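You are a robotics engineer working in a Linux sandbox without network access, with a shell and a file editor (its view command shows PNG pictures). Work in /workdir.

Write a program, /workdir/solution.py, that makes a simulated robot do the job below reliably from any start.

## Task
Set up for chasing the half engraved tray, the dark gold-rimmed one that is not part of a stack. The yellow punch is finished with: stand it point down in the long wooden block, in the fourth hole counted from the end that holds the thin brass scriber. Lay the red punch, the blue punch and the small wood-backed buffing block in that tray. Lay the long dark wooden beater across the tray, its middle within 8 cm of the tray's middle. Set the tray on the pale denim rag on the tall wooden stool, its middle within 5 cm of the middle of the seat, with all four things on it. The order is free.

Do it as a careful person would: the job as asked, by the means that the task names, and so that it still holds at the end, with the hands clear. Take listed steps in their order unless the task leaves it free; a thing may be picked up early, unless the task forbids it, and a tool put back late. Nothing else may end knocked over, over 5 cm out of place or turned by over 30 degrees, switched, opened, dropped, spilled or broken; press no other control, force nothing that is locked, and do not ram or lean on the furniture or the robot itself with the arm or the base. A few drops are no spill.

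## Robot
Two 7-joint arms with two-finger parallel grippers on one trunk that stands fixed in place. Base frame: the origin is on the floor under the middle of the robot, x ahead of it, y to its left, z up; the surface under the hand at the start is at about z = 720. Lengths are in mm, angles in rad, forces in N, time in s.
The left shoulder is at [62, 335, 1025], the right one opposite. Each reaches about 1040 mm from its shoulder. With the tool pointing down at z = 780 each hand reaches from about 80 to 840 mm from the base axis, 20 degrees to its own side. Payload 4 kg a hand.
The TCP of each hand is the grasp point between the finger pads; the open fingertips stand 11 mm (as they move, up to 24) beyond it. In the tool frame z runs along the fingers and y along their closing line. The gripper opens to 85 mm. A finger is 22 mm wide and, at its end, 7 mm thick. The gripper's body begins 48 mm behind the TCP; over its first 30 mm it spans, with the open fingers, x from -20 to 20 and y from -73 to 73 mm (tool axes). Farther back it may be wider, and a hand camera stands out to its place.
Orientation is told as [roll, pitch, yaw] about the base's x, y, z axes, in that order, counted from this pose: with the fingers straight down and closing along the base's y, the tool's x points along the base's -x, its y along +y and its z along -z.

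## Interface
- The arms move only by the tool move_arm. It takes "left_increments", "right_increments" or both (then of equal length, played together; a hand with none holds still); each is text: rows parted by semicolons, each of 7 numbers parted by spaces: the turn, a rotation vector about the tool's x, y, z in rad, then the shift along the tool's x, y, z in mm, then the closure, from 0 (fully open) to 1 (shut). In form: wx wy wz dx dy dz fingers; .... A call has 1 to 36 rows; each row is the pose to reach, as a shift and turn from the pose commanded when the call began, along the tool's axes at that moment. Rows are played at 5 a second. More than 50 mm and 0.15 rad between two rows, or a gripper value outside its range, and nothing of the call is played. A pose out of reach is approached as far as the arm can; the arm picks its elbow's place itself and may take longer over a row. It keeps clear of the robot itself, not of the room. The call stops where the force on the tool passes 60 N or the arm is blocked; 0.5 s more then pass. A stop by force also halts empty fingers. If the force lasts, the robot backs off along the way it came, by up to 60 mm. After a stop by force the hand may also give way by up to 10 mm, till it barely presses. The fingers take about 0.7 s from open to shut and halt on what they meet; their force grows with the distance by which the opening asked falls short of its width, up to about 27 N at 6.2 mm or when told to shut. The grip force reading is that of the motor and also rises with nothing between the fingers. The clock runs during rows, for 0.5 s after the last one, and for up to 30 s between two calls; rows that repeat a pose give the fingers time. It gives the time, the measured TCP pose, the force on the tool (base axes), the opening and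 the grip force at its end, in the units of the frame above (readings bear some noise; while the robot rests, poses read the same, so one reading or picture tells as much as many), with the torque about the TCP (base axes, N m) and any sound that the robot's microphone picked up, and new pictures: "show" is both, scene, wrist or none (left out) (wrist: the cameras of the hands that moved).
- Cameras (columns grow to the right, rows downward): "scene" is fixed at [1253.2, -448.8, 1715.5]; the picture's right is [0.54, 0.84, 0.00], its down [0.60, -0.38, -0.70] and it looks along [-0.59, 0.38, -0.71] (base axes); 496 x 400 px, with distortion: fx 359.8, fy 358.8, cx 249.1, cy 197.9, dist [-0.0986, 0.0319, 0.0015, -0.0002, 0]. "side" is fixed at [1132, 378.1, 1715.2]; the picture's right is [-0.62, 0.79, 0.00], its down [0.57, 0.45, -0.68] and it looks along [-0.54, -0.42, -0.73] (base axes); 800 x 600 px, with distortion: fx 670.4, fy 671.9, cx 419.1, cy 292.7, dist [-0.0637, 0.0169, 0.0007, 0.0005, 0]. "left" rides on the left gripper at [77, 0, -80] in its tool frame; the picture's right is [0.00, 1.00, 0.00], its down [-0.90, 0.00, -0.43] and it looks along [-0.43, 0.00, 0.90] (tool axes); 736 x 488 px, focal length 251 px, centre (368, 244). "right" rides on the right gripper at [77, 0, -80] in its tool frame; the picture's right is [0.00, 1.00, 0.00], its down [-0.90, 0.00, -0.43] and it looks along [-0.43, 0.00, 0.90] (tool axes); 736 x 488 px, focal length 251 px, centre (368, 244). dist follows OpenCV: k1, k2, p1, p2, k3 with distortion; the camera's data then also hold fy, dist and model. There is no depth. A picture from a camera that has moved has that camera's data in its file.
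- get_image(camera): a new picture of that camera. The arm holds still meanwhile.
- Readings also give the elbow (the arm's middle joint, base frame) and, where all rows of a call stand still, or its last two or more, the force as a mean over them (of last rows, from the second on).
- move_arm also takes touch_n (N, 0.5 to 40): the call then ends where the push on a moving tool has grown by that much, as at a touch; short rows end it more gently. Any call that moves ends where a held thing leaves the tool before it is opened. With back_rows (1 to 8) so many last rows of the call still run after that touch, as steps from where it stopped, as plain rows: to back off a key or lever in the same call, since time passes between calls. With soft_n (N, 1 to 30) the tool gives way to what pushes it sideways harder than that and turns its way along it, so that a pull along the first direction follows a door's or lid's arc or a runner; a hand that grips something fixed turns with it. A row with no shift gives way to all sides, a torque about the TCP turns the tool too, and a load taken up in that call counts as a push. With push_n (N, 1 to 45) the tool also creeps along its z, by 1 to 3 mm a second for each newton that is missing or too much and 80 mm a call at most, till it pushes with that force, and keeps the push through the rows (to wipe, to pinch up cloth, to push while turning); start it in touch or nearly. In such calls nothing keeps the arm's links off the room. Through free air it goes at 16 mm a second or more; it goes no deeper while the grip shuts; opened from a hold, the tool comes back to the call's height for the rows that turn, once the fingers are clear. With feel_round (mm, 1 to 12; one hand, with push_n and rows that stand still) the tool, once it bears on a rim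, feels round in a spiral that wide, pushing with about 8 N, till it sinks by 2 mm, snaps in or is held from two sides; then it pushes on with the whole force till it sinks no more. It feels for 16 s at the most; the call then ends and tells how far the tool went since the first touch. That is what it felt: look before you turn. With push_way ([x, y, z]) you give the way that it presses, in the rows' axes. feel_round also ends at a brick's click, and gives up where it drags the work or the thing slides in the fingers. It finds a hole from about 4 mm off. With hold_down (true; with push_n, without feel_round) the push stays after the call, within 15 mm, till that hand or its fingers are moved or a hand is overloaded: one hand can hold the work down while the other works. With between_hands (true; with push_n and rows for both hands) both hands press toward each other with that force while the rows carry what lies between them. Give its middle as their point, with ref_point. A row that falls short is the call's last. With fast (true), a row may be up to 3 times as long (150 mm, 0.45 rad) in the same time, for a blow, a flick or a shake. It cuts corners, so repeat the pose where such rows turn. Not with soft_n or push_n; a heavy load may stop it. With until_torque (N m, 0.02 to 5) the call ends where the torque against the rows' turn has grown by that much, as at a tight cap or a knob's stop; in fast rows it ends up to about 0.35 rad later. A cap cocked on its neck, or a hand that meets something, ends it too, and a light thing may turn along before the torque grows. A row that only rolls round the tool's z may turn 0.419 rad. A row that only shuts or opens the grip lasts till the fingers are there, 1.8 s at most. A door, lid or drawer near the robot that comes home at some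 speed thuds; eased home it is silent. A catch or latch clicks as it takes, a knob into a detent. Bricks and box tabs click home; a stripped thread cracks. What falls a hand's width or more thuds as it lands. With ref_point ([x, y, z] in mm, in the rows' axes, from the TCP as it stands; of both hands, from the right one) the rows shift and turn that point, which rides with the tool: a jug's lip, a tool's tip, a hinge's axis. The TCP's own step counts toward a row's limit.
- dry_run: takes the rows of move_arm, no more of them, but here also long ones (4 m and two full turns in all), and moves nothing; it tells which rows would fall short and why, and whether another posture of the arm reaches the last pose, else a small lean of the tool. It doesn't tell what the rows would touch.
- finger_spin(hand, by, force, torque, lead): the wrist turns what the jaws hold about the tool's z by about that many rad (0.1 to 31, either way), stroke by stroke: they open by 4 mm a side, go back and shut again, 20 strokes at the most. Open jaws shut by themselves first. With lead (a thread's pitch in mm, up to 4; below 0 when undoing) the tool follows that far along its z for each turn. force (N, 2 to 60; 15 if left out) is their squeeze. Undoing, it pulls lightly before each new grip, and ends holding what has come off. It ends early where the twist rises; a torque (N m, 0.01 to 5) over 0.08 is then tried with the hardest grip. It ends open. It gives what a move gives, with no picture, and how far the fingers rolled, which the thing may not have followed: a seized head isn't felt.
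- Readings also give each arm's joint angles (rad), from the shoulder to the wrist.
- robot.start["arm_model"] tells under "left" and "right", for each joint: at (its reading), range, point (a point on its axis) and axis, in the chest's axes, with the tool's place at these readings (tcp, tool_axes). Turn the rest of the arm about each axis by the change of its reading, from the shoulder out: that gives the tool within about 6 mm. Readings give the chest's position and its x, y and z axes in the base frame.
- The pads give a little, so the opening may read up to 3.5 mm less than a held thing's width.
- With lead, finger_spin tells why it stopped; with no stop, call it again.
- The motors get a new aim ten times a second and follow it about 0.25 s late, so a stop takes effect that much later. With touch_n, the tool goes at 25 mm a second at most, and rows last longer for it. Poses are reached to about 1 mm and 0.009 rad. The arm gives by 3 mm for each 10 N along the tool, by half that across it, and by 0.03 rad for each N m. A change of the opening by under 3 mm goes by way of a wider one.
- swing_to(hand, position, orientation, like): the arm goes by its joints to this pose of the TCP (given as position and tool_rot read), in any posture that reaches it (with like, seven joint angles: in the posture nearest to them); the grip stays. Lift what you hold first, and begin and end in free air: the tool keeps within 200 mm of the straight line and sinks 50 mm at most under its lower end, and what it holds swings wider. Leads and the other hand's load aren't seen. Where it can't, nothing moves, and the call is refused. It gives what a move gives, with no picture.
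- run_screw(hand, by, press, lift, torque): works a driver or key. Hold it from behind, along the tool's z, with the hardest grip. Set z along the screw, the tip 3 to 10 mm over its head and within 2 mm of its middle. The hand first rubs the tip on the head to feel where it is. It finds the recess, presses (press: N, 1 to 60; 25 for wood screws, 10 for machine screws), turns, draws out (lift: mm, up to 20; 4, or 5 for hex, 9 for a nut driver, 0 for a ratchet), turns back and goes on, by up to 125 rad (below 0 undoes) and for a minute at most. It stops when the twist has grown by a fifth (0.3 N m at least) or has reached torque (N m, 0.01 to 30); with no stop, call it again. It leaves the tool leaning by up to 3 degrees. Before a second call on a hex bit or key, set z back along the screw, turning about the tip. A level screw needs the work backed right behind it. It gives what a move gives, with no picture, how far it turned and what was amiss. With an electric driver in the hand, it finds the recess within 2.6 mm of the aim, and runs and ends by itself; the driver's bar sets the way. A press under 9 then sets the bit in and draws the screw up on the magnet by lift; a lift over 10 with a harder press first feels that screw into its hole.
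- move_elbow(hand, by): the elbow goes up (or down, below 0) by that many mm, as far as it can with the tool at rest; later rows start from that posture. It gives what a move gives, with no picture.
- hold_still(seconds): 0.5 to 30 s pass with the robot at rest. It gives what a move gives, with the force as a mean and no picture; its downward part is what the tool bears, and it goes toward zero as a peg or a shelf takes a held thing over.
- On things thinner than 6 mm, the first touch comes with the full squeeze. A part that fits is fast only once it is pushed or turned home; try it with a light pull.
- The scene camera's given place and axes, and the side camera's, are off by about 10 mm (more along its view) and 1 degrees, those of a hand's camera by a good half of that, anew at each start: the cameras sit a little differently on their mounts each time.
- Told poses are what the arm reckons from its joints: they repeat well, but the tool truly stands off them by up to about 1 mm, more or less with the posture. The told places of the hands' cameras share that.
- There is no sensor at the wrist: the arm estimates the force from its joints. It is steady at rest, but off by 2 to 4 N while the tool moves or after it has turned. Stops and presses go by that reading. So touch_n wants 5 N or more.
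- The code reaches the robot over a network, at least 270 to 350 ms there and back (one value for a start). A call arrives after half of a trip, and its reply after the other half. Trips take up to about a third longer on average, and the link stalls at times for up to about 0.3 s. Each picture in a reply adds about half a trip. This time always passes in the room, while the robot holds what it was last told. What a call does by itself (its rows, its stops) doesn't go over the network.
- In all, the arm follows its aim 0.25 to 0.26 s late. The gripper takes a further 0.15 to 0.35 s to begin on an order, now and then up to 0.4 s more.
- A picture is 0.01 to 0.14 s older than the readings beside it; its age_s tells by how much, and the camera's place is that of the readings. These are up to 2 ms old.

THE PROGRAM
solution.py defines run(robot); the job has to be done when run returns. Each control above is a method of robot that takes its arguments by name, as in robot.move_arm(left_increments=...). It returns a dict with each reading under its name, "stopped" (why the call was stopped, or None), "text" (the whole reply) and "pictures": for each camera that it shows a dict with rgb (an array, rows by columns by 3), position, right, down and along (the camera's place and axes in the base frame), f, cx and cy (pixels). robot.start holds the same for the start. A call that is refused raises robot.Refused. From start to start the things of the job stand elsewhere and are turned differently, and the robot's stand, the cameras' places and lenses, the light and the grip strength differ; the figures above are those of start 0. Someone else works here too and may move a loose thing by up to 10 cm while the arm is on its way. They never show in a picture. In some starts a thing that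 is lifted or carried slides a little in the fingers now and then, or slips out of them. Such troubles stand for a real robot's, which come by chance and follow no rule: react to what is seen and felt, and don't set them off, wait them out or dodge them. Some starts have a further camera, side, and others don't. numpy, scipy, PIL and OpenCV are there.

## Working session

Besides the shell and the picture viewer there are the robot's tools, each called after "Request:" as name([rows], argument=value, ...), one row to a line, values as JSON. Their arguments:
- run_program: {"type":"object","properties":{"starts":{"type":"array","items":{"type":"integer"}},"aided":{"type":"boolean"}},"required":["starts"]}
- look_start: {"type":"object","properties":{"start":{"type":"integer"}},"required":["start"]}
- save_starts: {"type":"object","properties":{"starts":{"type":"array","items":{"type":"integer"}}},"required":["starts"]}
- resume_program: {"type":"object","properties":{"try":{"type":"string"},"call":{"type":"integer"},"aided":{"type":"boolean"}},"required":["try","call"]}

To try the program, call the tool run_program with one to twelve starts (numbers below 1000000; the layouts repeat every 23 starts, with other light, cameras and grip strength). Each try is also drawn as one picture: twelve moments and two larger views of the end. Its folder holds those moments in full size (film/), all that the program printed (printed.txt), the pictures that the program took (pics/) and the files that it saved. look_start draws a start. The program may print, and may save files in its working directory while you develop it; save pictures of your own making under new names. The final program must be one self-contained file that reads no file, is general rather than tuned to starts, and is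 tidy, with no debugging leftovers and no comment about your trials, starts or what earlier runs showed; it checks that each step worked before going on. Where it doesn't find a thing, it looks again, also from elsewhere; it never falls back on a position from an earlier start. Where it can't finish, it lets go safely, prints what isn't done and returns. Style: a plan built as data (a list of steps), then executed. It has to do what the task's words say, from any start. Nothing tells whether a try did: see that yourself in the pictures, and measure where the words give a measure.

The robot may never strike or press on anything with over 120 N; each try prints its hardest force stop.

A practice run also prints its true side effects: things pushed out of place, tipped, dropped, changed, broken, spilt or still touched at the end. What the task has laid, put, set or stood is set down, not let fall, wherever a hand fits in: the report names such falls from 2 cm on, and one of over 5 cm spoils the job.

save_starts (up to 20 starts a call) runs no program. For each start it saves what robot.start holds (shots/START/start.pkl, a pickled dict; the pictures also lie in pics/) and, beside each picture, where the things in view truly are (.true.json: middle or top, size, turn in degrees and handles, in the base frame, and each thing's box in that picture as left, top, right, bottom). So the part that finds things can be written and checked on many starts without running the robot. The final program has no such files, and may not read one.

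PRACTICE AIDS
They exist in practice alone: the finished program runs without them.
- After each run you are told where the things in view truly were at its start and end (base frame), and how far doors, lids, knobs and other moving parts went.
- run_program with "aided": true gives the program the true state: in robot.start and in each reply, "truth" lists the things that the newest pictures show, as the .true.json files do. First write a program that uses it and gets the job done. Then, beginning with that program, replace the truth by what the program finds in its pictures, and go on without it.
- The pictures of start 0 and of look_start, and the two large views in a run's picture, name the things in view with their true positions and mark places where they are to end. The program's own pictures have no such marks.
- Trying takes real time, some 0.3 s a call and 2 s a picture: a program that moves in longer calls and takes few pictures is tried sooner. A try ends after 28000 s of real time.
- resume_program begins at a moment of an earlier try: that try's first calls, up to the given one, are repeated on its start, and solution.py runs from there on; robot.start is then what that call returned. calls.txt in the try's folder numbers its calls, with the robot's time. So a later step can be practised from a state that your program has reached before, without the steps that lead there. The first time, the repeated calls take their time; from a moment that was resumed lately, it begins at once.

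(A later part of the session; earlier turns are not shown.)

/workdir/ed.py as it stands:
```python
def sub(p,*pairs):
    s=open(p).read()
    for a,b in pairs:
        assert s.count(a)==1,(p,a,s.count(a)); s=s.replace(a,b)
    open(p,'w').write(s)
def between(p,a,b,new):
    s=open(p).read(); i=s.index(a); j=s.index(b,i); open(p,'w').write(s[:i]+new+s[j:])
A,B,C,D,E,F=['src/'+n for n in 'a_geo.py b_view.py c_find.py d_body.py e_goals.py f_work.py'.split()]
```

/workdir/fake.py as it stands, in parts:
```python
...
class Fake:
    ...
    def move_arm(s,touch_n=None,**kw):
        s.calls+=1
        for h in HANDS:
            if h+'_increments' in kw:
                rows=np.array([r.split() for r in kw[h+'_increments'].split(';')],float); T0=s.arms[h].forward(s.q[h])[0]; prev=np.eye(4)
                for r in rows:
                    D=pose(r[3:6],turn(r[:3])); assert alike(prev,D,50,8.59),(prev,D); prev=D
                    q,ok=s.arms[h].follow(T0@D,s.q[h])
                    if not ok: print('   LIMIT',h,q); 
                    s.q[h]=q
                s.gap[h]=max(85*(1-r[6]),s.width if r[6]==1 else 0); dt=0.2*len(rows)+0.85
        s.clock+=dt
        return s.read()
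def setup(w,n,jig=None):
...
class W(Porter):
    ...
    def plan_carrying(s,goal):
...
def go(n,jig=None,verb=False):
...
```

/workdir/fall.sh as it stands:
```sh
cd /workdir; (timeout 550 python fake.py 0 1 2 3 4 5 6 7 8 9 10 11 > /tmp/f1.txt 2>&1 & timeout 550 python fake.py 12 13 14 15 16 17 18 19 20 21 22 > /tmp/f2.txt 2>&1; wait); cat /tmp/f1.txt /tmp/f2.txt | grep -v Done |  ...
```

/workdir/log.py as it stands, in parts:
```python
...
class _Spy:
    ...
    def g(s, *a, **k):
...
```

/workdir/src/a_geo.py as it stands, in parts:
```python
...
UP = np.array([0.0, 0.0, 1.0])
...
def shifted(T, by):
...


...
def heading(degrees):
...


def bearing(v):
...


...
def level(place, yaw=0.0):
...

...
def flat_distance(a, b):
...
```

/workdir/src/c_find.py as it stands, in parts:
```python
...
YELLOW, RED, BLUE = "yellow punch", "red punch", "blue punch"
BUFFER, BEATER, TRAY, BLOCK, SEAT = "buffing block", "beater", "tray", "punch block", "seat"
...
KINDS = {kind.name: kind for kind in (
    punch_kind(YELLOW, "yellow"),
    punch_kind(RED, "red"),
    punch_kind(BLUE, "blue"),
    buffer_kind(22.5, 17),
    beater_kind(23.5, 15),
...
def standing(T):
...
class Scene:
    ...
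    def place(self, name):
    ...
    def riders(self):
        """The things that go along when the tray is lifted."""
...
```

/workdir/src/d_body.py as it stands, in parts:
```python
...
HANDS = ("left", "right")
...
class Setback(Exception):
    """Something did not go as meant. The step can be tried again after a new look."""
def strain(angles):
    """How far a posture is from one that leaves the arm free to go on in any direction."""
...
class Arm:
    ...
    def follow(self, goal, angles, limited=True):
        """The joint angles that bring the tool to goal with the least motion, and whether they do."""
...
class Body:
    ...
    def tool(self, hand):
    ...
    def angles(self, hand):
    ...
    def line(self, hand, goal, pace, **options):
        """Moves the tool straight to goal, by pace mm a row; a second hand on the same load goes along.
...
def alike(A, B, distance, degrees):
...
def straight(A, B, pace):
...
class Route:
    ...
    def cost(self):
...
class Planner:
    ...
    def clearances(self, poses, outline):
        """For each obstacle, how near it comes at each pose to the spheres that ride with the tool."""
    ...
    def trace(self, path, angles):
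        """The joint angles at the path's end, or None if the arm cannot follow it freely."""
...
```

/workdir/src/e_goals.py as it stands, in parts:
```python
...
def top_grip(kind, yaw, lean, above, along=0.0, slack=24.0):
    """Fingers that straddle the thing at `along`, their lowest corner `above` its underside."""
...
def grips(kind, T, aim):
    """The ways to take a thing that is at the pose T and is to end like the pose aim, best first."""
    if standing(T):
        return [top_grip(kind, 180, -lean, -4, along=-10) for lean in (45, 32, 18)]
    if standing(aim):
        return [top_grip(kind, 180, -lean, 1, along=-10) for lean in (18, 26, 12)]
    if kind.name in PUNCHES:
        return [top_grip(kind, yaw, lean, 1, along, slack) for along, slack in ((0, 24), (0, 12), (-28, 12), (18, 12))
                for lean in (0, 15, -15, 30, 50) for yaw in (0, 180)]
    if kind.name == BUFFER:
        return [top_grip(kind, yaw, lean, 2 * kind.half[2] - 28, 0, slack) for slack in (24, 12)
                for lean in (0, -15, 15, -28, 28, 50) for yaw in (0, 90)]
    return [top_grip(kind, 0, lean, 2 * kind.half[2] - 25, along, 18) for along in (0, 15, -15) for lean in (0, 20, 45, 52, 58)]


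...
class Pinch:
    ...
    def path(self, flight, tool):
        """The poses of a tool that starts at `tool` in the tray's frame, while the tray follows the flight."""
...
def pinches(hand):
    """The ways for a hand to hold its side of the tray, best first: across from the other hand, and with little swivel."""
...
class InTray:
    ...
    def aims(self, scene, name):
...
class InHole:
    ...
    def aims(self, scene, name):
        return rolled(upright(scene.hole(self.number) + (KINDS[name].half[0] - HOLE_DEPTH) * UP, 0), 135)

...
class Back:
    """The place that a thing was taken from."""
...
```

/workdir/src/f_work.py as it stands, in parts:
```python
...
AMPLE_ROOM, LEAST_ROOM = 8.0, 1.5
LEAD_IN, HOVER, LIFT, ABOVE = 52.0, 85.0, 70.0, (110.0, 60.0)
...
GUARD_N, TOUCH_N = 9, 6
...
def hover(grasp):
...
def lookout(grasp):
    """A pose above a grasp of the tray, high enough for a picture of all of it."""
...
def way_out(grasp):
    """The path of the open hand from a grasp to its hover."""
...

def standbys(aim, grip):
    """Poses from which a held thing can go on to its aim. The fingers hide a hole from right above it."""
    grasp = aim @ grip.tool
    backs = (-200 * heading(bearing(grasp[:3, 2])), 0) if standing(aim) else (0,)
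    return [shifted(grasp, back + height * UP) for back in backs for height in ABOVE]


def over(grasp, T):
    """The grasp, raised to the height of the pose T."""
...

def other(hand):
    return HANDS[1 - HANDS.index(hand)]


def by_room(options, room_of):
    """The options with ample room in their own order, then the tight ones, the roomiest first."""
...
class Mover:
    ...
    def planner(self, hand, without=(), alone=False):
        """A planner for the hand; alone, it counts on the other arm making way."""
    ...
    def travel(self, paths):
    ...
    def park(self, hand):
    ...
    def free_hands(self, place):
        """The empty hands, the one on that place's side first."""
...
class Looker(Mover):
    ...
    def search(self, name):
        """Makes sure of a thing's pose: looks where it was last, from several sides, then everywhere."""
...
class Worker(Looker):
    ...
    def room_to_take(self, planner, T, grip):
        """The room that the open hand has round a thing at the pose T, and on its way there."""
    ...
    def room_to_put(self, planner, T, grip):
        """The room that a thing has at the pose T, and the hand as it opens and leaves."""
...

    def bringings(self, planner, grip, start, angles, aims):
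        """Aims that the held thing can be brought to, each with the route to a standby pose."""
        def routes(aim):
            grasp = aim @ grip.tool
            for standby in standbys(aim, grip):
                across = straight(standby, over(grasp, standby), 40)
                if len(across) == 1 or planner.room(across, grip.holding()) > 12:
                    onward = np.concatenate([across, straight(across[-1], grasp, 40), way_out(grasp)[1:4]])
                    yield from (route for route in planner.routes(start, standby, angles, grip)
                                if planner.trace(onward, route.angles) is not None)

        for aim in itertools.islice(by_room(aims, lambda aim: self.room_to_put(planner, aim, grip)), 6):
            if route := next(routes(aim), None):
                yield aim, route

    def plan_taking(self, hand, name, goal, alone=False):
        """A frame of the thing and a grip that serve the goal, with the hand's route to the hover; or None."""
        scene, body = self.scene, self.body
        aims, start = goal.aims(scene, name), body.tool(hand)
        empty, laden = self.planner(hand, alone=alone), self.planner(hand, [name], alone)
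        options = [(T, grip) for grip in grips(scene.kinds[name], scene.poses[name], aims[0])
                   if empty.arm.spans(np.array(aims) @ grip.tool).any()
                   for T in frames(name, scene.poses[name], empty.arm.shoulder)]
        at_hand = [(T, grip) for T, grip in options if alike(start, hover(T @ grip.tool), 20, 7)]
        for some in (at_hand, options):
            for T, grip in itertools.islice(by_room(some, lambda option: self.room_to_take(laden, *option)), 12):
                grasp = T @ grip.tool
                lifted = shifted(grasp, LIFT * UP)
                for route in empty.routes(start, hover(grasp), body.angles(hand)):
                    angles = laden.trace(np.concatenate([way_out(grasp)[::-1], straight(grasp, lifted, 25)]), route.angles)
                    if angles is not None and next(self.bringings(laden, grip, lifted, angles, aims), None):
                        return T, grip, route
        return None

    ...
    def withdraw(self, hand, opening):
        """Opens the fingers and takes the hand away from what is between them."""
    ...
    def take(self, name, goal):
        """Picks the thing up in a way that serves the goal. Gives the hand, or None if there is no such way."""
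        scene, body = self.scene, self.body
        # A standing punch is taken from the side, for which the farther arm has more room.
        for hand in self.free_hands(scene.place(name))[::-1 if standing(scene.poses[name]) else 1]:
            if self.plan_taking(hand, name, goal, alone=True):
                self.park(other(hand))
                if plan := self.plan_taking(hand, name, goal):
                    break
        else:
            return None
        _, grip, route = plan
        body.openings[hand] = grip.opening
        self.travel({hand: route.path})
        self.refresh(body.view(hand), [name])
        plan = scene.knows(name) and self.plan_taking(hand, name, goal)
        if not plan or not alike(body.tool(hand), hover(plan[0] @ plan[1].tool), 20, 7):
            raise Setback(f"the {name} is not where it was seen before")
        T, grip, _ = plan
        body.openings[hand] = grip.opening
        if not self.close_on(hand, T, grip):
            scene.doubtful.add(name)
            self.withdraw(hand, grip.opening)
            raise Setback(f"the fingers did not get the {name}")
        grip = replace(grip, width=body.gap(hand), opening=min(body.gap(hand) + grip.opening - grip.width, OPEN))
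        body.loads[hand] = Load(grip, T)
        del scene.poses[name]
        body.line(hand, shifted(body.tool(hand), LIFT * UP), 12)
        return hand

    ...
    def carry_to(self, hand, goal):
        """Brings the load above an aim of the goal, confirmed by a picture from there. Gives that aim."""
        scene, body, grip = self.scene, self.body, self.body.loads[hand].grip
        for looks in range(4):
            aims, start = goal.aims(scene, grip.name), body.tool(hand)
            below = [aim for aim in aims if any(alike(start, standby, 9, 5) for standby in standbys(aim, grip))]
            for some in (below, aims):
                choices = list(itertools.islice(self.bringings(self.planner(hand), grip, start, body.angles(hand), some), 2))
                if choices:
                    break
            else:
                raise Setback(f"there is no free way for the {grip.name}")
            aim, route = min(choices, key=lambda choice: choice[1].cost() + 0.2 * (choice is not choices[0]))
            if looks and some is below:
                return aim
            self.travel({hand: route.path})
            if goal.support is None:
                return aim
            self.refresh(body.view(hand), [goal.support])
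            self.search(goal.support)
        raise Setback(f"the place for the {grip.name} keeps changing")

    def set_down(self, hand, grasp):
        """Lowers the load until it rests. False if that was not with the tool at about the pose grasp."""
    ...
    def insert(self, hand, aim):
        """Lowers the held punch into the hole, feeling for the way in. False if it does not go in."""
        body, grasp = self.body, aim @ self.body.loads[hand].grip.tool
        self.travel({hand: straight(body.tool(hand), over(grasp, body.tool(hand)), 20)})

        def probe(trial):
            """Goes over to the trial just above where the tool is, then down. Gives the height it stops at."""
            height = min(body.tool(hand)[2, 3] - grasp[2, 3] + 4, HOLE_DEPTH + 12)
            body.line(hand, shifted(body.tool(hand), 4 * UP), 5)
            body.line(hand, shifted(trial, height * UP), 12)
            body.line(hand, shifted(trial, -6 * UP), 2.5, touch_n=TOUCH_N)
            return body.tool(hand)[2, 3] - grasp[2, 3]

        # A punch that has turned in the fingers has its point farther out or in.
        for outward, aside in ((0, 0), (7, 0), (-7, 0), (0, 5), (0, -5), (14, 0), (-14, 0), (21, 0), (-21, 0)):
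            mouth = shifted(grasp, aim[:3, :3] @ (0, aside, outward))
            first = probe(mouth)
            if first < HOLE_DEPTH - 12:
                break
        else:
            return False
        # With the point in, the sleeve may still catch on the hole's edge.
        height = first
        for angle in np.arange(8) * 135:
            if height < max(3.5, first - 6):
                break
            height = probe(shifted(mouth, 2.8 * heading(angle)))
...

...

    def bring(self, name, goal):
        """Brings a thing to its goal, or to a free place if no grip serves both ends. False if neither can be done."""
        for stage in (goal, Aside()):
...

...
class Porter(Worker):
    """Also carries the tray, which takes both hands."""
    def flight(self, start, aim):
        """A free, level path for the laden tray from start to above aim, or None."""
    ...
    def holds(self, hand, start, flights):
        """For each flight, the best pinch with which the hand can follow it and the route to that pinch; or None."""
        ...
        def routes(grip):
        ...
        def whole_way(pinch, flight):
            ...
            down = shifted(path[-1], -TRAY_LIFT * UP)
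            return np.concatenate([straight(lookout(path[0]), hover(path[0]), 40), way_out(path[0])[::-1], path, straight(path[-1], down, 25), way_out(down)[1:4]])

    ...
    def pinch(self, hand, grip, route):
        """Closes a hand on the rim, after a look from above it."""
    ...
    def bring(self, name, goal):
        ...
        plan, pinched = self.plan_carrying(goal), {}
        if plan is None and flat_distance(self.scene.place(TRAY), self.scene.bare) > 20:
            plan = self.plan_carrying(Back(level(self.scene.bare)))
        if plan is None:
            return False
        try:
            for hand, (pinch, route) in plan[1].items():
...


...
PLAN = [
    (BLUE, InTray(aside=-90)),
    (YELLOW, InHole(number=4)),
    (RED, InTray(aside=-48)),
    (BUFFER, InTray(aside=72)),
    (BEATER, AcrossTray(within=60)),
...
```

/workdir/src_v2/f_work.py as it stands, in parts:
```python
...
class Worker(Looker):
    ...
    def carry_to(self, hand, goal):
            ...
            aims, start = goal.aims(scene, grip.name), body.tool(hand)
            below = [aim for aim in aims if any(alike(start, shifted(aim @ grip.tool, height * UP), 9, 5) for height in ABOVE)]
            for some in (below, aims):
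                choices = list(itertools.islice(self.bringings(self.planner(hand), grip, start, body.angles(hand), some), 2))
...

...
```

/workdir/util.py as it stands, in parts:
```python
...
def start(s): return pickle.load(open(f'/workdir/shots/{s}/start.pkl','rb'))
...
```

```bash
cd /workdir; sh fall.sh | cut -c1-100
```

```text
1    LIMIT left [ 0.12  1.19  0.85  2.17 -1.8   2.02  3.02]
1    LIMIT left [ 0.11  1.22  0.84  2.16 -1.81  2.02  3.02]
1    LIMIT left [ 0.11  1.23  0.83  2.15 -1.82  2.02  3.02]
1    LIMIT left [ 0.11  1.24  0.83  2.15 -1.83  2.02  3.02]
1    LIMIT left [ 0.11  1.24  0.83  2.14 -1.83  2.02  3.02]
1    LIMIT left [ 0.11  1.25  0.83  2.14 -1.83  2.02  3.02]
1    LIMIT left [ 0.11  1.25  0.83  2.14 -1.84  2.02  3.02]
2    LIMIT left [ 0.11  1.26  0.82  2.13 -1.84  2.02  3.02]
1    LIMIT left [ 0.11  1.27  0.82  2.13 -1.85  2.02  3.02]
1    LIMIT left [ 0.11  1.28  0.82  2.13 -1.85  2.02  3.02]
1    LIMIT left [ 0.11  1.28  0.81  2.12 -1.86  2.02  3.02]
2    LIMIT left [ 0.11  1.29  0.81  2.12 -1.86  2.02  3.02]
2    LIMIT left [ 0.11  1.3   0.81  2.11 -1.87  2.02  3.02]
1    LIMIT left [ 0.11  1.31  0.81  2.11 -1.87  2.02  3.02]
2    LIMIT left [ 0.11  1.32  0.8   2.1  -1.88  2.02  3.02]
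1    LIMIT left [ 0.11  1.33  0.8   2.1  -1.89  2.02  3.02]
1    LIMIT left [ 0.11  1.33  0.8   2.09 -1.89  2.02  3.02]
1    LIMIT left [ 0.11  1.34  0.8   2.09 -1.89  2.02  3.02]
1    LIMIT left [ 0.11  1.34  0.79  2.08 -1.9   2.02  3.02]
1    LIMIT left [ 0.1   1.33  0.8   2.08 -1.87  2.02  3.02]
1    LIMIT left [ 0.08  1.33  0.81  2.08 -1.84  2.02  3.02]
1    LIMIT left [ 0.06  1.32  0.82  2.08 -1.82  2.02  3.02]
1    LIMIT left [ 0.05  1.31  0.83  2.08 -1.79  2.02  3.02]
1    LIMIT left [ 0.03  1.3   0.83  2.07 -1.77  2.02  3.02]
1    LIMIT left [ 0.01  1.29  0.84  2.07 -1.74  2.02  3.02]
1    LIMIT left [ 0.01  1.24  0.86  2.1  -1.71  2.02  3.02]
1    LIMIT left [ 0.01  1.19  0.88  2.12 -1.67  2.02  3.02]
1 0 t=302 cpu=29 blue r 52/l45 >-11 yell l 0/l18 >-61 red  l 0/l0 >-11 buff l -95/l0 >169 beat r 177
1 1 t=273 cpu=35 blue r 56/l45 >0 yell l 0/l18 >-60 red  l -0/l0 >0 buff l -124/l0 >-0 beat r -12/l0
1 2 t=279 cpu=19 blue r 55/l45 >168 yell l -0/l18 >-60 red  l -0/l0 >-12 buff l 123/l15 >-12 beat r 
1 3 t=279 cpu=17 blue r 54/l45 >-5 yell l 0/l18 >-60 red  l 0/l0 >-5 buff l -140/l0 >-5 beat r -165/
1 4 t=267 cpu=13 blue r 54/l45 >-5 yell l 0/l18 >-45 red  l -0/l0 >-5 buff l -4/l0 >-5 beat r 15/l0 
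1 5 t=283 cpu=22 blue r 55/l45 >168 yell l -0/l18 >-60 red  l -0/l0 >-12 buff l 167/l15 >-12 beat r 
1    LIMIT right [ 0.18  1.25 -0.43  0.59  0.01  2.02 -0.57]
1 6 t=270 cpu=66 blue r 57/l45 >174 yell l -0/l18 >-60 red  l -0/l0 >-6 buff l 177/l15 >-96 beat r 6
1 7 t=281 cpu=60 blue r 57/l45 >174 yell l -0/l18 >-60 red  l -0/l0 >-6 buff l 130/l0 >-6 beat r -15
1 8 t=291 cpu=18 blue r 55/l45 >168 yell l 0/l18 >-60 red  l -0/l0 >-12 buff l 101/l15 >-12 beat r -
1 9 t=290 cpu=14 blue r 59/l45 >-0 yell l -0/l18 >-60 red  l -0/l0 >-0 buff l -170/l15 >0 beat r 145
1 10 t=285 cpu=33 blue r 56/l45 >-0 yell l 0/l18 >-60 red  l -0/l0 >0 buff l 155/l0 >0 beat r 7/l0 >
1    LIMIT right [ 0.18  1.25 -0.43  0.59  0.01  2.02 -0.58]
1 11 t=271 cpu=48 blue r 57/l45 >174 yell l 0/l18 >-60 red  l -0/l0 >-6 buff l -55/l0 >-6 beat r 15/
1    LIMIT left [ 0.12  1.19  0.85  2.17 -1.8   2.02  3.02]
1    LIMIT left [ 0.12  1.22  0.84  2.16 -1.81  2.02  3.02]
1    LIMIT left [ 0.12  1.23  0.83  2.15 -1.82  2.02  3.02]
1    LIMIT left [ 0.12  1.24  0.83  2.15 -1.83  2.02  3.02]
1    LIMIT left [ 0.12  1.24  0.83  2.14 -1.83  2.02  3.02]
1    LIMIT left [ 0.12  1.25  0.83  2.14 -1.83  2.02  3.02]
1    LIMIT left [ 0.11  1.25  0.83  2.14 -1.84  2.02  3.02]
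1    LIMIT left [ 0.11  1.26  0.82  2.14 -1.84  2.02  3.02]
1    LIMIT left [ 0.11  1.26  0.82  2.13 -1.84  2.02  3.02]
1    LIMIT left [ 0.11  1.27  0.82  2.13 -1.85  2.02  3.02]
1    LIMIT left [ 0.11  1.28  0.82  2.13 -1.85  2.02  3.02]
1    LIMIT left [ 0.11  1.28  0.82  2.12 -1.86  2.02  3.02]
2    LIMIT left [ 0.11  1.29  0.81  2.12 -1.86  2.02  3.02]
2    LIMIT left [ 0.11  1.3   0.81  2.11 -1.87  2.02  3.02]
1    LIMIT left [ 0.11  1.31  0.81  2.11 -1.87  2.02  3.02]
2    LIMIT left [ 0.11  1.32  0.8   2.1  -1.88  2.02  3.02]
1    LIMIT left [ 0.11  1.33  0.8   2.1  -1.89  2.02  3.02]
1    LIMIT left [ 0.11  1.33  0.8   2.09 -1.89  2.02  3.02]
1    LIMIT left [ 0.11  1.34  0.8   2.09 -1.89  2.02  3.02]
1    LIMIT left [ 0.11  1.34  0.79  2.08 -1.9   2.02  3.02]
1    LIMIT left [ 0.1   1.33  0.8   2.08 -1.87  2.02  3.02]
1    LIMIT left [ 0.08  1.33  0.81  2.08 -1.85  2.02  3.02]
1    LIMIT left [ 0.06  1.32  0.82  2.08 -1.82  2.02  3.02]
1    LIMIT left [ 0.05  1.31  0.83  2.08 -1.79  2.02  3.02]
1    LIMIT left [ 0.03  1.3   0.83  2.07 -1.77  2.02  3.02]
1    LIMIT left [ 0.01  1.29  0.84  2.07 -1.74  2.02  3.02]
1    LIMIT left [ 0.01  1.24  0.86  2.1  -1.71  2.02  3.02]
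1    LIMIT left [ 0.01  1.19  0.88  2.13 -1.67  2.02  3.02]
1 12 t=292 cpu=26 blue r 52/l45 >-11 yell l 0/l18 >-61 red  l 0/l0 >-11 buff l -146/l0 >169 beat r -
1 13 t=291 cpu=16 blue r 59/l45 >-0 yell l -0/l18 >-60 red  l -0/l0 >-0 buff l 124/l0 >-0 beat r -15
1    LIMIT left [ 0.12  1.19  0.85  2.17 -1.8   2.02  3.02]
1    LIMIT left [ 0.11  1.22  0.84  2.16 -1.81  2.02  3.02]
1    LIMIT left [ 0.11  1.23  0.83  2.15 -1.82  2.02  3.02]
1    LIMIT left [ 0.11  1.24  0.83  2.15 -1.83  2.02  3.02]
1    LIMIT left [ 0.11  1.24  0.83  2.14 -1.83  2.02  3.02]
1    LIMIT left [ 0.11  1.25  0.83  2.14 -1.83  2.02  3.02]
1    LIMIT left [ 0.11  1.25  0.83  2.14 -1.84  2.02  3.02]
2    LIMIT left [ 0.11  1.26  0.82  2.13 -1.84  2.02  3.02]
1    LIMIT left [ 0.11  1.27  0.82  2.13 -1.85  2.02  3.02]
1    LIMIT left [ 0.11  1.28  0.82  2.13 -1.85  2.02  3.02]
1    LIMIT left [ 0.11  1.28  0.82  2.12 -1.86  2.02  3.02]
2    LIMIT left [ 0.11  1.29  0.81  2.12 -1.86  2.02  3.02]
2    LIMIT left [ 0.11  1.3   0.81  2.11 -1.87  2.02  3.02]
1    LIMIT left [ 0.11  1.31  0.8   2.11 -1.87  2.02  3.02]
2    LIMIT left [ 0.11  1.32  0.8   2.1  -1.88  2.02  3.02]
2    LIMIT left [ 0.11  1.33  0.8   2.09 -1.89  2.02  3.02]
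1    LIMIT left [ 0.11  1.34  0.8   2.09 -1.89  2.02  3.02]
1    LIMIT left [ 0.11  1.34  0.79  2.08 -1.9   2.02  3.02]
1    LIMIT left [ 0.1   1.33  0.8   2.08 -1.87  2.02  3.02]
1    LIMIT left [ 0.08  1.33  0.81  2.08 -1.84  2.02  3.02]
1    LIMIT left [ 0.06  1.32  0.82  2.08 -1.82  2.02  3.02]
1    LIMIT left [ 0.05  1.31  0.83  2.08 -1.79  2.02  3.02]
1    LIMIT left [ 0.03  1.3   0.83  2.07 -1.77  2.02  3.02]
1    LIMIT left [ 0.01  1.29  0.84  2.07 -1.74  2.02  3.02]
1    LIMIT left [ 0.01  1.24  0.86  2.1  -1.71  2.02  3.02]
1    LIMIT left [ 0.01  1.19  0.88  2.12 -1.67  2.02  3.02]
1 14 t=289 cpu=26 blue r 52/l45 >-11 yell l -0/l18 >-61 red  l 0/l0 >-11 buff l -125/l0 >169 beat r 
1 15 t=265 cpu=72 blue r 57/l45 >174 yell l -0/l18 >-60 red  l -0/l0 >-6 buff l -121/l15 >174 beat r
1 16 t=281 cpu=17 blue r 54/l45 >-5 yell l -0/l18 >-45 red  l -0/l0 >-5 buff l 132/l0 >-5 beat r -17
1 17 t=285 cpu=40 blue r 56/l45 >-0 yell l 0/l18 >-60 red  l -0/l0 >0 buff l -43/l0 >-0 beat r 29/l0
1 18 t=273 cpu=39 blue r 56/l45 >-0 yell l -0/l18 >-60 red  l -0/l0 >0 buff l 59/l0 >-0 beat r 161/l
1 19 t=274 cpu=14 blue r 52/l45 >-11 yell l 0/l18 >-45 red  l -0/l0 >-11 buff l -140/l0 >-11 beat r 
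1 20 t=296 cpu=14 blue r 59/l45 >-0 yell l 0/l18 >-60 red  l 180/l15 >0 buff l -164/l0 >-0 beat r -1
1 21 t=270 cpu=14 blue r 52/l45 >-11 yell l 0/l18 >-45 red  l -0/l0 >-11 buff l 8/l0 >-11 beat r 164
1 22 t=276 cpu=11 blue r 54/l45 >-5 yell l -0/l18 >-45 red  l -0/l0 >-5 buff l 59/l0 >-5 beat r -154
```

```bash
cd /workdir; cat > t20.py <<'EOF'
from fake import *
import fake
for n in map(int,sys.argv[1:]):
  for hand in HANDS:
    for lean in (18,35):
        rb=Fake(n); w=W(rb); setup(w,n); sc=w.scene; w.park('left'); w.park('right'); body=w.body
        sc.poses[BLUE]=PLAN[0][1].aims(sc,BLUE)[0]
        goal=PLAN[1][1]; aims=goal.aims(sc,YELLOW); grip=top_grip(KINDS[YELLOW],180,-lean,1,along=-10)
        empty,laden=w.planner(hand,alone=True),w.planner(hand,[YELLOW],True); res=[]; t0=time.time(); T=sc.poses[YELLOW]
        room=w.room_to_take(laden,T,grip)
        grasp=T@grip.tool; lifted=shifted(grasp,LIFT*UP)
        for route in empty.routes(body.tool(hand),hover(grasp),body.angles(hand)):
            a=laden.trace(np.concatenate([way_out(grasp)[::-1], straight(grasp, lifted, 25)]), route.angles)
            if a is None: continue
            for aim in aims:
                az=bearing((aim@grip.tool)[:3,2])
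                if abs(az-(50 if hand=='right' else 0))>80: continue
                b=next(w.bringings(laden,grip,lifted,a,[aim]),None)
                if b:
                    qs=[a]; g=aim@grip.tool
                    for P in [*b[1].path,*straight(b[1].path[-1],over(g,b[1].path[-1]),30),*straight(over(g,b[1].path[-1]),g,30)]: qs.append(laden.arm.follow(P,qs[-1])[0])
                    qs=np.array(qs); lim=laden.arm.limits; m=np.minimum(qs-lim[:,0],lim[:,1]-qs).min(axis=0)
                    res.append((b[1].cost(),'az%.0f r%.0f s%.1f n%d st%.2f j%d:%.2f b%.0f'%(az,w.room_to_put(laden,aim,grip),strain(qs[-1]),len(qs),np.abs(np.diff(qs,axis=0)).max(),m.argmin()+1,m.min(),flat_distance(b[1].path[-1][:3,3],g[:3,3]))))
        print(n,hand,lean,'room %.0f %.0fs'%(room,time.time()-t0),len(res),[r[1] for r in sorted(res)[:3]],flush=True)
EOF
(timeout 570 python t20.py 0 1 3 > /tmp/a.txt & timeout 570 python t20.py 2 13 6 > /tmp/b.txt; wait); cat /tmp/a.txt /tmp/b.txt
```

```text
0 left 18 room 18 6s 12 ['az15 r25 s0.9 n68 st0.10 j4:0.00 b0', 'az-60 r23 s2.1 n71 st0.23 j7:0.00 b200', 'az-60 r23 s2.1 n71 st0.23 j7:0.00 b200']
0 left 35 room 18 4s 12 ['az-60 r28 s2.4 n68 st0.25 j7:0.00 b200', 'az-60 r28 s2.1 n59 st0.12 j7:0.23 b0', 'az15 r22 s1.1 n68 st0.10 j4:0.07 b0']
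0 right 18 room 18 28s 12 ['az30 r9 s0.6 n78 st0.11 j6:0.05 b0', 'az30 r9 s0.9 n65 st0.16 j6:0.47 b0', 'az15 r25 s0.9 n68 st0.12 j4:0.51 b0']
0 right 35 room 18 18s 12 ['az30 r7 s0.6 n47 st0.24 j4:0.26 b0', 'az30 r7 s0.5 n60 st0.29 j4:0.26 b0', 'az15 r22 s1.1 n49 st0.29 j4:0.26 b0']
1 left 18 room 18 12s 9 ['az30 r9 s1.0 n65 st0.10 j4:0.01 b0', 'az-45 r32 s2.4 n63 st0.29 j7:0.00 b200', 'az-45 r32 s2.4 n63 st0.29 j7:0.00 b200']
1 left 35 room 18 7s 5 ['az-60 r28 s1.5 n71 st0.13 j7:0.04 b200', 'az-60 r28 s1.6 n71 st0.14 j7:0.03 b200', 'az30 r7 s0.9 n65 st0.14 j5:0.06 b0']
1 right 18 room 18 24s 7 ['az30 r9 s0.7 n65 st0.10 j6:0.52 b0', 'az30 r9 s0.7 n65 st0.10 j6:0.52 b0', 'az15 r25 s1.1 n57 st0.06 j5:0.28 b0']
1 right 35 room 18 26s 3 ['az-0 r37 s1.9 n54 st0.14 j4:0.50 b0', 'az30 r7 s1.1 n79 st0.13 j6:0.34 b200', 'az15 r22 s1.5 n76 st0.13 j6:0.22 b200']
3 left 18 room 18 2s 9 ['az-60 r23 s1.8 n71 st0.21 j7:0.00 b200', 'az-60 r23 s1.8 n71 st0.22 j7:0.00 b200', 'az30 r9 s1.1 n65 st0.09 j4:0.12 b0']
3 left 35 room 18 11s 5 ['az-60 r28 s1.7 n71 st0.13 j7:0.00 b200', 'az-60 r28 s1.7 n71 st0.19 j7:0.00 b200', 'az30 r7 s1.1 n65 st0.12 j4:0.16 b0']
3 right 18 room 18 18s 9 ['az30 r9 s0.7 n65 st0.12 j6:0.59 b0', 'az30 r9 s0.8 n65 st0.12 j6:0.59 b0', 'az30 r9 s0.6 n79 st0.11 j6:0.10 b0']
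3 right 35 room 18 29s 7 ['az30 r7 s0.9 n78 st0.18 j6:0.14 b0', 'az-15 r48 s2.0 n55 st0.19 j4:0.37 b0', 'az-0 r37 s1.7 n61 st0.19 j6:0.35 b200']
2 left 18 room 18 2s 6 ['az-60 r23 s2.2 n71 st0.24 j7:0.00 b200', 'az-60 r23 s2.2 n71 st0.24 j7:0.00 b200', 'az30 r9 s1.5 n65 st0.09 j6:0.09 b0']
2 left 35 room 18 5s 4 ['az-60 r28 s2.7 n68 st0.34 j7:0.00 b200', 'az-60 r28 s2.7 n68 st0.34 j7:0.00 b200', 'az30 r7 s1.6 n65 st0.11 j4:0.17 b0']
2 right 18 room 18 30s 12 ['az30 r9 s0.9 n65 st0.15 j6:0.38 b0', 'az30 r9 s0.7 n78 st0.10 j6:0.09 b0', 'az30 r9 s0.9 n65 st0.16 j6:0.37 b0']
2 right 35 room 18 28s 12 ['az30 r7 s0.8 n47 st0.21 j4:0.16 b0', 'az30 r7 s0.8 n47 st0.24 j4:0.15 b0', 'az15 r22 s1.2 n50 st0.24 j4:0.15 b0']
13 left 18 room 18 2s 6 ['az-45 r54 s2.3 n63 st0.27 j7:0.00 b200', 'az-45 r54 s2.3 n63 st0.27 j7:0.00 b200', 'az-60 r23 s1.5 n71 st0.21 j7:0.00 b200']
13 left 35 room 18 4s 5 ['az-60 r28 s1.5 n71 st0.28 j7:0.00 b200', 'az-60 r28 s1.5 n71 st0.29 j7:0.00 b200', 'az-45 r55 s2.4 n45 st0.13 j4:0.13 b0']
13 right 18 room 18 20s 5 ['az30 r9 s0.8 n65 st0.11 j4:0.61 b0', 'az30 r9 s0.8 n65 st0.11 j4:0.61 b0', 'az15 r25 s1.2 n63 st0.10 j5:0.26 b0']
13 right 35 room 18 33s 3 ['az-0 r37 s1.9 n55 st0.14 j4:0.41 b0', 'az30 r7 s1.1 n79 st0.14 j5:0.02 b0', 'az15 r22 s1.5 n76 st0.14 j5:0.03 b0']
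6 left 18 room 18 2s 9 ['az-60 r23 s1.8 n71 st0.19 j7:0.00 b200', 'az-60 r23 s1.8 n71 st0.19 j7:0.00 b200', 'az-45 r54 s2.7 n63 st0.34 j7:0.00 b200']
6 left 35 room 18 4s 4 ['az-60 r28 s1.9 n68 st0.28 j7:0.00 b200', 'az-60 r28 s1.9 n59 st0.23 j7:0.00 b0', 'az30 r7 s1.3 n65 st0.12 j4:0.05 b0']
6 right 18 room 18 27s 6 ['az30 r9 s0.8 n65 st0.12 j4:0.49 b0', 'az30 r9 s0.8 n65 st0.13 j4:0.49 b0', 'az30 r9 s0.7 n78 st0.11 j6:0.00 b0']
6 right 35 room 18 27s 4 ['az30 r7 s0.9 n78 st0.17 j5:0.13 b0', 'az15 r22 s1.4 n75 st0.17 j6:0.12 b0', 'az-0 r37 s2.0 n59 st0.17 j4:0.26 b0']
```

```bash
cd /workdir; cat > t21.py <<'EOF'
from fake import *
import fake
for n,d in ((1,50),(1,100),(2,50),(2,100),(13,50)):
        fake.LOG=[]; rb=Fake(n); w=W(rb); setup(w,n); sc=w.scene
        C=sc.place(TRAY)+(d,0,0); sc.poses[TRAY]=level(C)
        for name,goal in PLAN[:5]: sc.poses[name]=goal.aims(sc,name)[0]
        w.park('left'); w.park('right'); start=level(C)
        print(n,C,{k:round(float(v.min())) for k,v in w.planner('left',[TRAY,*sc.riders()],True).clearances(start[None],KINDS[TRAY].body).items()})
        for aim in (PLAN[5][1].aims(sc,TRAY)[0],level(sc.bare)):
            f=w.flight(start,aim)
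            print('  ',f is not None and [w.holds(h,start,[f])[0] is not None for h in HANDS])
        pl=w.planner('left',[TRAY],True)
        print('  ',{round(bearing(p.grip.tool[:3,3])):round(max(-9,w.room_to_take(pl,start,p.grip))) for p in pinches('left') if p.cost==abs(round(bearing(p.grip.tool[:3,3]))-90)+5})
EOF
python t21.py
```

```text
1 [580.   0. 741.] {'table': 0, 'punch block': 10, 'yellow punch': 154, 'seat': 44, 'tool 0': 44, 'tool 1': 77, 'stack 0': 283, 'pole': 324, 'crossbar': 249}
   [False, True]
   [False, True]
   {90: -9, 86: -9, 94: -9, 82: -8, 98: -9, 78: -9, 102: -9, 74: -9, 106: -9, 70: -9, 110: -9, 114: -9, 118: -9, 122: -9, 126: -9}
1 [630.   0. 741.] {'table': 0, 'punch block': 21, 'yellow punch': 166, 'seat': 0, 'tool 0': 60, 'tool 1': 90, 'stack 0': 279, 'pole': 374, 'crossbar': 299}
   [False, True]
   [False, True]
   {90: -9, 86: -9, 94: -9, 82: -9, 98: -9, 78: -9, 102: -9, 74: -9, 106: -9, 70: -9, 110: -9, 114: -9, 118: -9, 122: -9, 126: -9}
2 [ 530. -100.  741.] {'table': 0, 'punch block': 10, 'yellow punch': 154, 'seat': 44, 'tool 0': 44, 'tool 1': 77, 'stack 0': 283, 'pole': 285, 'crossbar': 199}
   [False, True]
   [False, True]
   {90: -9, 86: -9, 94: -9, 82: -8, 98: -9, 78: -9, 102: -9, 74: -9, 106: -9, 70: -9, 110: -9, 114: -9, 118: -9, 122: -9, 126: -9}
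2 [ 580. -100.  741.] {'table': 0, 'punch block': 21, 'yellow punch': 166, 'seat': 0, 'tool 0': 60, 'tool 1': 90, 'stack 0': 279, 'pole': 334, 'crossbar': 249}
   [False, True]
   [False, True]
   {90: -9, 86: -9, 94: -9, 82: -9, 98: -9, 78: -9, 102: -9, 74: -9, 106: -9, 70: -9, 110: -9, 114: -9, 118: -9, 122: -9, 126: -9}
13 [530.   0. 741.] {'table': 0, 'punch block': 10, 'yellow punch': 154, 'seat': 44, 'tool 0': 44, 'tool 1': 77, 'stack 0': 283, 'pole': 274, 'crossbar': 199}
   [False, True]
   [False, True]
   {90: -9, 86: -9, 94: -9, 82: -8, 98: -9, 78: -9, 102: -9, 74: -9, 106: -9, 70: -9, 110: -9, 114: -9, 118: -9, 122: -9, 126: -9}
```

```bash
cd /workdir; python - <<'EOF'
from ed import *
between(F,'def standbys(aim, grip):','def other(hand):','')
sub(F,('''            below = [aim for aim in aims if any(alike(start, standby, 9, 5) for standby in standbys(aim, grip))]
''','''            below = [aim for aim in aims if any(alike(start, shifted(aim @ grip.tool, height * UP), 9, 5) for height in ABOVE)]
'''),
('''        self.travel({hand: straight(body.tool(hand), over(grasp, body.tool(hand)), 20)})
''',''),
('''        for hand in self.free_hands(scene.place(name))[::-1 if standing(scene.poses[name]) else 1]:
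''','''        sideways = standing(scene.poses[name]) or standing(goal.aims(scene, name)[0])
        for hand in self.free_hands(scene.place(name))[::-1 if sideways else 1]:
'''),('# A standing punch is taken from','# A standing punch is held from'),
('''            self.search(goal.support)
        raise Setback(f"the place''','''            self.search(goal.support)
            if goal.support == BLOCK and not scene.block_read:
                raise Setback("the block is not where it was seen before")
        raise Setback(f"the place'''),
('''        if plan is None and flat_distance(self.scene.place(TRAY), self.scene.bare) > 20:
            plan = self.plan_carrying(Back(level(self.scene.bare)))
        if plan is None:
            return False
''','''        if plan is None:
            return flat_distance(self.scene.place(TRAY), self.scene.bare) < 140 and any(map(self.drag, HANDS[::-1]))
'''),
('''    def bring(self, name, goal):
        if name != TRAY:''','''    def drag(self, hand):
        """Slides the tray toward one hand, away from what hems in the other. False if that cannot be done."""
        scene, body, start = self.scene, self.body, level(self.scene.place(TRAY))
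        laden = [TRAY, *scene.riders()]
        empty, beside, free = (self.planner(hand, without) for without in ([], [TRAY], laden))
        options = sorted({pinch.grip for pinch in pinches(hand)}, key=lambda grip: tuple(grip.tool[0, ::-1]))
        for grip in by_room(options, lambda grip: self.room_to_take(beside, start, grip)):
            grasp, pull = start @ grip.tool, 60 * heading(bearing(grip.tool[:3, 3]))
            way = np.concatenate([way_in(grasp), way_out(shifted(grasp, pull))])
            if free.room(shifted(start, pull)[None], KINDS[TRAY].body, ["table"]) > AMPLE_ROOM:
                for route in empty.routes(body.tool(hand), lookout(grasp), body.angles(hand)):
                    if free.trace(way, route.angles) is not None:
                        self.pinch(hand, grip, route)
                        scene.poses.update({name: shifted(scene.poses[name], pull) for name in laden})
                        scene.doubtful.update(laden)
                        body.line(hand, shifted(body.tool(hand), pull), 5, touch_n=3 * GUARD_N)
                        self.withdraw(hand, grip.opening)
                        return True
        return False

    def bring(self, name, goal):
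        if name != TRAY:'''),
('''np.concatenate([straight(lookout(path[0]), hover(path[0]), 40), way_out(path[0])[::-1], path,''','''np.concatenate([way_in(path[0]), path,'''),
('''def other(hand):''','''def way_in(grasp):
    """The path of the open hand from its lookout to a grasp of the tray."""
    return np.concatenate([straight(lookout(grasp), hover(grasp), 40), way_out(grasp)[::-1]])


def other(hand):'''))
between(F,'    def bringings(','    def plan_taking','''    def bringings(self, planner, grip, start, angles, aims):
        """Aims that the held thing can be brought to, each with the route to a pose above it."""
        def routes(grasp):
            for above in (shifted(grasp, height * UP) for height in ABOVE):
                onward = np.concatenate([straight(above, grasp, 40), way_out(grasp)[1:4]])
                for route in planner.routes(start, above, angles, grip):
                    if planner.trace(onward, route.angles) is not None:
                        yield route

        for aim in itertools.islice(by_room(aims, lambda aim: self.room_to_put(planner, aim, grip)), 6):
            if route := next(routes(aim @ grip.tool), None):
                yield aim, route

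''')
sub(E,('HOLE_DEPTH) * UP, 0), 135)','HOLE_DEPTH) * UP, 0), 200)'))
sub('fake.py',("print('   LIMIT',h,q); ","LOG.append('LIMIT')"))
EOF
sh fall.sh | cut -c1-110
```

```text
1 0 t=315 cpu=22 blue r 52/l45 >-11 yell r 0/l18 >20 red  l -180/l0 >169 buff l 85/l0 >169 beat r 177/l0 >169 
1 1 t=282 cpu=38 blue r 56/l45 >0 yell r -0/l18 >20 red  l 0/l0 >-0 buff l -124/l0 >-0 beat r -12/l0 >-0 [3s d
1 2 t=293 cpu=18 blue r 55/l45 >168 yell r -0/l18 >20 red  l -0/l0 >-12 buff l 123/l15 >-12 beat r 6/l0 >-12 [
1 3 t=302 cpu=17 blue r 54/l45 >-5 yell r -0/l18 >20 red  l -0/l0 >-5 buff l -140/l0 >-5 beat r -165/l0 >-5 [3
1 4 t=287 cpu=14 blue r 54/l45 >-5 yell r 0/l18 >20 red  l 0/l0 >-5 buff l -4/l0 >-5 beat r 15/l0 >-5 [2s d=0 
1 5 t=296 cpu=19 blue r 55/l45 >168 yell r -0/l18 >20 red  l -0/l0 >-12 buff l 167/l15 >-12 beat r -0/l0 >-12 
1 6 t=281 cpu=67 blue r 57/l45 >174 LIMIT yell r 0/l18 >20 red  l -0/l0 >-6 buff l 177/l15 >-96 beat r 68/l20 
1 7 t=294 cpu=67 blue r 57/l45 >174 yell r -0/l18 >20 red  l -0/l0 >-6 buff l 130/l0 >-6 beat r -155/l0 >-6 [2
1 8 t=289 cpu=18 blue r 55/l45 >168 yell r -0/l18 >20 red  l -0/l0 >-12 buff l 101/l15 >-12 beat r -42/l0 >-12
1 9 t=298 cpu=16 blue r 59/l45 >-0 yell r 0/l18 >35 red  l -0/l0 >-0 buff l -170/l15 >0 beat r 145/l0 >-180 [2
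1 10 t=290 cpu=37 blue r 56/l45 >-0 yell r -0/l18 >20 red  l 0/l0 >-0 buff l 155/l0 >-0 beat r 7/l0 >-0 [3s d=
1 11 t=273 cpu=41 blue r 57/l45 >174 LIMIT yell r -0/l18 >20 red  l -0/l0 >-6 buff l -55/l0 >-6 beat r 15/l0 >
1 12 t=293 cpu=21 blue r 52/l45 >-11 yell r -0/l18 >20 red  l 0/l0 >-11 buff l -146/l0 >169 beat r -42/l0 >-11
1 13 t=293 cpu=17 blue r 59/l45 >-0 yell r 0/l18 >35 red  l -0/l0 >0 buff l 124/l0 >0 beat r -154/l0 >0 [2s d=
1 14 t=282 cpu=21 blue r 52/l45 >-11 yell r -0/l18 >20 red  l 0/l0 >-11 buff l -125/l0 >169 beat r -2/l0 >-11 
1 15 t=283 cpu=76 blue r 57/l45 >174 yell r -0/l18 >20 red  l -0/l0 >-6 buff l -121/l15 >174 beat r -67/l0 >-6
1 16 t=302 cpu=17 blue r 54/l45 >-5 yell r -0/l18 >20 red  l 0/l0 >-5 buff l 132/l0 >-5 beat r -173/l0 >-5 [3s
1 17 t=290 cpu=40 blue r 56/l45 >-0 yell r -0/l18 >20 red  l -0/l0 >-0 buff l -43/l0 >-0 beat r 29/l0 >-0 [3s 
1 18 t=285 cpu=39 blue r 56/l45 >-0 yell r -0/l18 >20 red  l -0/l0 >-0 buff l 59/l0 >-0 beat r 161/l0 >-180 [3
1 19 t=295 cpu=18 blue r 52/l45 >-11 yell r 0/l18 >20 red  l 0/l0 >-11 buff l -140/l0 >-11 beat r -11/l0 >169 
1 20 t=303 cpu=16 blue r 59/l45 >-0 yell r -0/l18 >35 red  l 180/l15 >0 buff l -164/l0 >0 beat r -158/l0 >-0 [
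1 21 t=285 cpu=18 blue r 52/l45 >-11 yell r -0/l18 >20 red  l -0/l0 >-11 buff l 8/l0 >-11 beat r 164/l0 >-11 [
1 22 t=307 cpu=14 blue r 54/l45 >-5 yell r 0/l18 >20 red  l 0/l0 >-5 buff l 59/l0 >-5 beat r -154/l0 >-5 [3s d
```

```bash
cd /workdir; sed -i 's/for lean in (45, 32, 18)/for lean in (26, 18, 35)/' src/e_goals.py; sh fall.sh | cut -c1-110
```

```text
1 0 t=293 cpu=10 blue r 37/l64 >169 yell r -0/l18 >20 red  l -180/l0 >169 buff l 85/l0 >-11 beat r 177/l0 >-11
1 1 t=278 cpu=11 blue r 11/l64 >-0 yell r 0/l18 >20 red  l 0/l0 >-0 buff l -124/l0 >-0 beat r -12/l0 >0 [2s d=
1 2 t=286 cpu=13 blue r 40/l64 >-12 yell r -0/l18 >20 red  l -0/l0 >-12 buff l 123/l15 >168 beat r 6/l0 >-12 [
1 3 t=283 cpu=11 blue r 39/l64 >175 yell r 0/l18 >20 red  l -0/l0 >-5 buff l -140/l0 >-5 beat r -165/l0 >-5 [2
1 4 t=271 cpu=12 blue r 39/l64 >175 yell r -0/l18 >20 red  l 0/l0 >-5 buff l -4/l0 >-5 beat r 15/l0 >-5 [2s d=
1 5 t=291 cpu=10 blue r 40/l64 >-12 yell r -0/l18 >20 red  l -0/l0 >-12 buff l 167/l15 >168 beat r -0/l0 >168 
1 6 t=295 cpu=16 blue r 42/l64 >-6 yell r -0/l18 >20 red  l -0/l0 >-6 buff l 177/l15 >-96 beat r 68/l20 >174 [
1 7 t=305 cpu=11 blue r 42/l64 >-6 yell r -0/l18 >20 red  l -0/l0 >-6 buff l 130/l0 >-6 beat r -155/l0 >-6 [2s
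1 8 t=284 cpu=9 blue r 40/l64 >-12 yell r -0/l18 >20 red  l -0/l0 >-12 buff l 101/l15 >168 beat r -42/l0 >-12 
1 9 t=295 cpu=17 blue r 44/l72 >-0 yell r -0/l18 >35 red  l -0/l0 >0 buff l -170/l15 >180 beat r 145/l0 >-180 
1 10 t=289 cpu=12 blue r 11/l64 >-0 yell r 0/l18 >20 red  l 0/l0 >0 buff l 155/l0 >0 beat r 7/l0 >-0 [2s d=-10
1 11 t=313 cpu=25 blue r 42/l64 >-6 yell r -0/l18 >20 red  l -0/l0 >-6 buff l -55/l0 >-6 beat r 15/l0 >-6 NOPL
1 12 t=274 cpu=10 blue r 37/l64 >169 yell r -0/l18 >20 red  l 0/l0 >-11 buff l -146/l0 >169 beat r -42/l0 >-11
1 13 t=298 cpu=16 blue r 44/l72 >-0 yell r -0/l18 >35 red  l -0/l0 >0 buff l 124/l0 >0 beat r -154/l0 >0 [2s d
1 14 t=274 cpu=12 blue r 37/l64 >169 yell r -0/l18 >20 red  l 0/l0 >-11 buff l -125/l0 >169 beat r -2/l0 >-11 
1 15 t=291 cpu=15 blue r 42/l64 >-6 yell r -0/l18 >20 red  l -0/l0 >-6 buff l -121/l15 >174 beat r -67/l0 >-6 
1 16 t=287 cpu=11 blue r 39/l64 >175 yell r 0/l18 >20 red  l 0/l0 >-5 buff l 132/l0 >-5 beat r -173/l0 >-5 [2s
1 17 t=286 cpu=12 blue r 11/l64 >-0 yell r -0/l18 >20 red  l -0/l0 >0 buff l -43/l0 >-0 beat r 29/l0 >0 [2s d=
1 18 t=282 cpu=12 blue r 11/l64 >-0 yell r -0/l18 >20 red  l -0/l0 >0 buff l 59/l0 >0 beat r 161/l0 >0 [2s d=-
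1 19 t=274 cpu=10 blue r 37/l64 >169 yell r -0/l18 >20 red  l -0/l0 >-11 buff l -140/l0 >-11 beat r -11/l0 >-1
1 20 t=307 cpu=19 blue r 44/l72 >-0 yell r -0/l18 >35 red  l 180/l15 >0 buff l -164/l0 >-0 beat r -158/l0 >-0 
1 21 t=275 cpu=10 blue r 37/l64 >169 yell r -0/l18 >20 red  l 0/l0 >-11 buff l 8/l0 >-11 beat r 164/l0 >169 [2
1 22 t=284 cpu=12 blue r 39/l64 >175 yell r -0/l18 >20 red  l 0/l0 >-5 buff l 59/l0 >-5 beat r -154/l0 >-5 [3s
```

```bash
cd /workdir; cat > t22.py <<'EOF'
from fake import *
import fake
H=Porter.holds
def holds(s,hand,start,flights):
    r=H(s,hand,start,flights); print(hand,s.body.tool(hand)[:3,3],s.body.angles(hand),[x and round(x[0].cost) for x in r]); return r
Porter.holds=holds
for n in map(int,sys.argv[1:]): go(n)
EOF
python t22.py 11 6 7| cut -c1-200
```

```text
left [ 456.16  -28.04 1051.94] [ 0.1   0.37 -0.88  1.62  0.45  0.87 -0.35] [45, 59, 30, None, 26, None, 26]
right [ 349.96 -429.98 1100.01] [ 1.19 -0.22  1.29  1.73  0.21  1.48  0.07] [None, None, None, None, None, None, None]
left [ 426.71  -76.62 1015.94] [ 0.71  0.32 -0.17  1.67  0.08  0.72 -0.06] [32, 46, 18, None, 10, None, 8]
right [ 349.99 -429.99 1100.  ] [ 1.02 -0.13  1.22  1.72  0.13  1.46  0.19] [None, None, 42, 2, 70, 0, None]
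Done.
11 t=313 calls=105 cpu=24 blue r az42/l64 >-6 yell r az-0/l18 >20 red  l az-0/l0 >-6 buff l az-55/l0 >-6 beat r az15/l0 >-6 NOPLAN [5s d=10 side98/sk10/sw6/in side-94/sk-10/sw30/out]
left [ 456.17  -28.03 1051.93] [ 0.5   0.27 -0.29  1.63  0.12  0.82 -0.09] [45, 59, 30, None, 26, None, 26]
right [ 349.67 -429.85 1100.01] [ 0.59 -0.06  0.89  1.72  0.04  1.46  0.29] [15, 8, 35, 2, 54, 0, None]
Done.
6 t=295 calls=98 cpu=16 blue r az42/l64 >-6 yell r az-0/l18 >20 red  l az-0/l0 >-6 buff l az177/l15 >-96 beat r az68/l20 >174 [2s d=0 side118/sk-10/sw12/out side-90/sk-30/sw6/out]
left [ 456.16  -28.03 1051.94] [ 0.3   0.31 -0.58  1.63  0.26  0.83 -0.21] [45, 59, 30, None, 26, None, 26]
right [ 349.99 -430.   1099.99] [ 0.24 -0.03  0.56  1.71  0.02  1.46  0.32] [15, 8, 35, 2, 54, 0, None]
Done.
7 t=305 calls=99 cpu=11 blue r az42/l64 >-6 yell r az-0/l18 >20 red  l az-0/l0 >-6 buff l az130/l0 >-6 beat r az-155/l0 >-6 [2s d=0 side118/sk-10/sw12/out side-90/sk-30/sw6/out]
```

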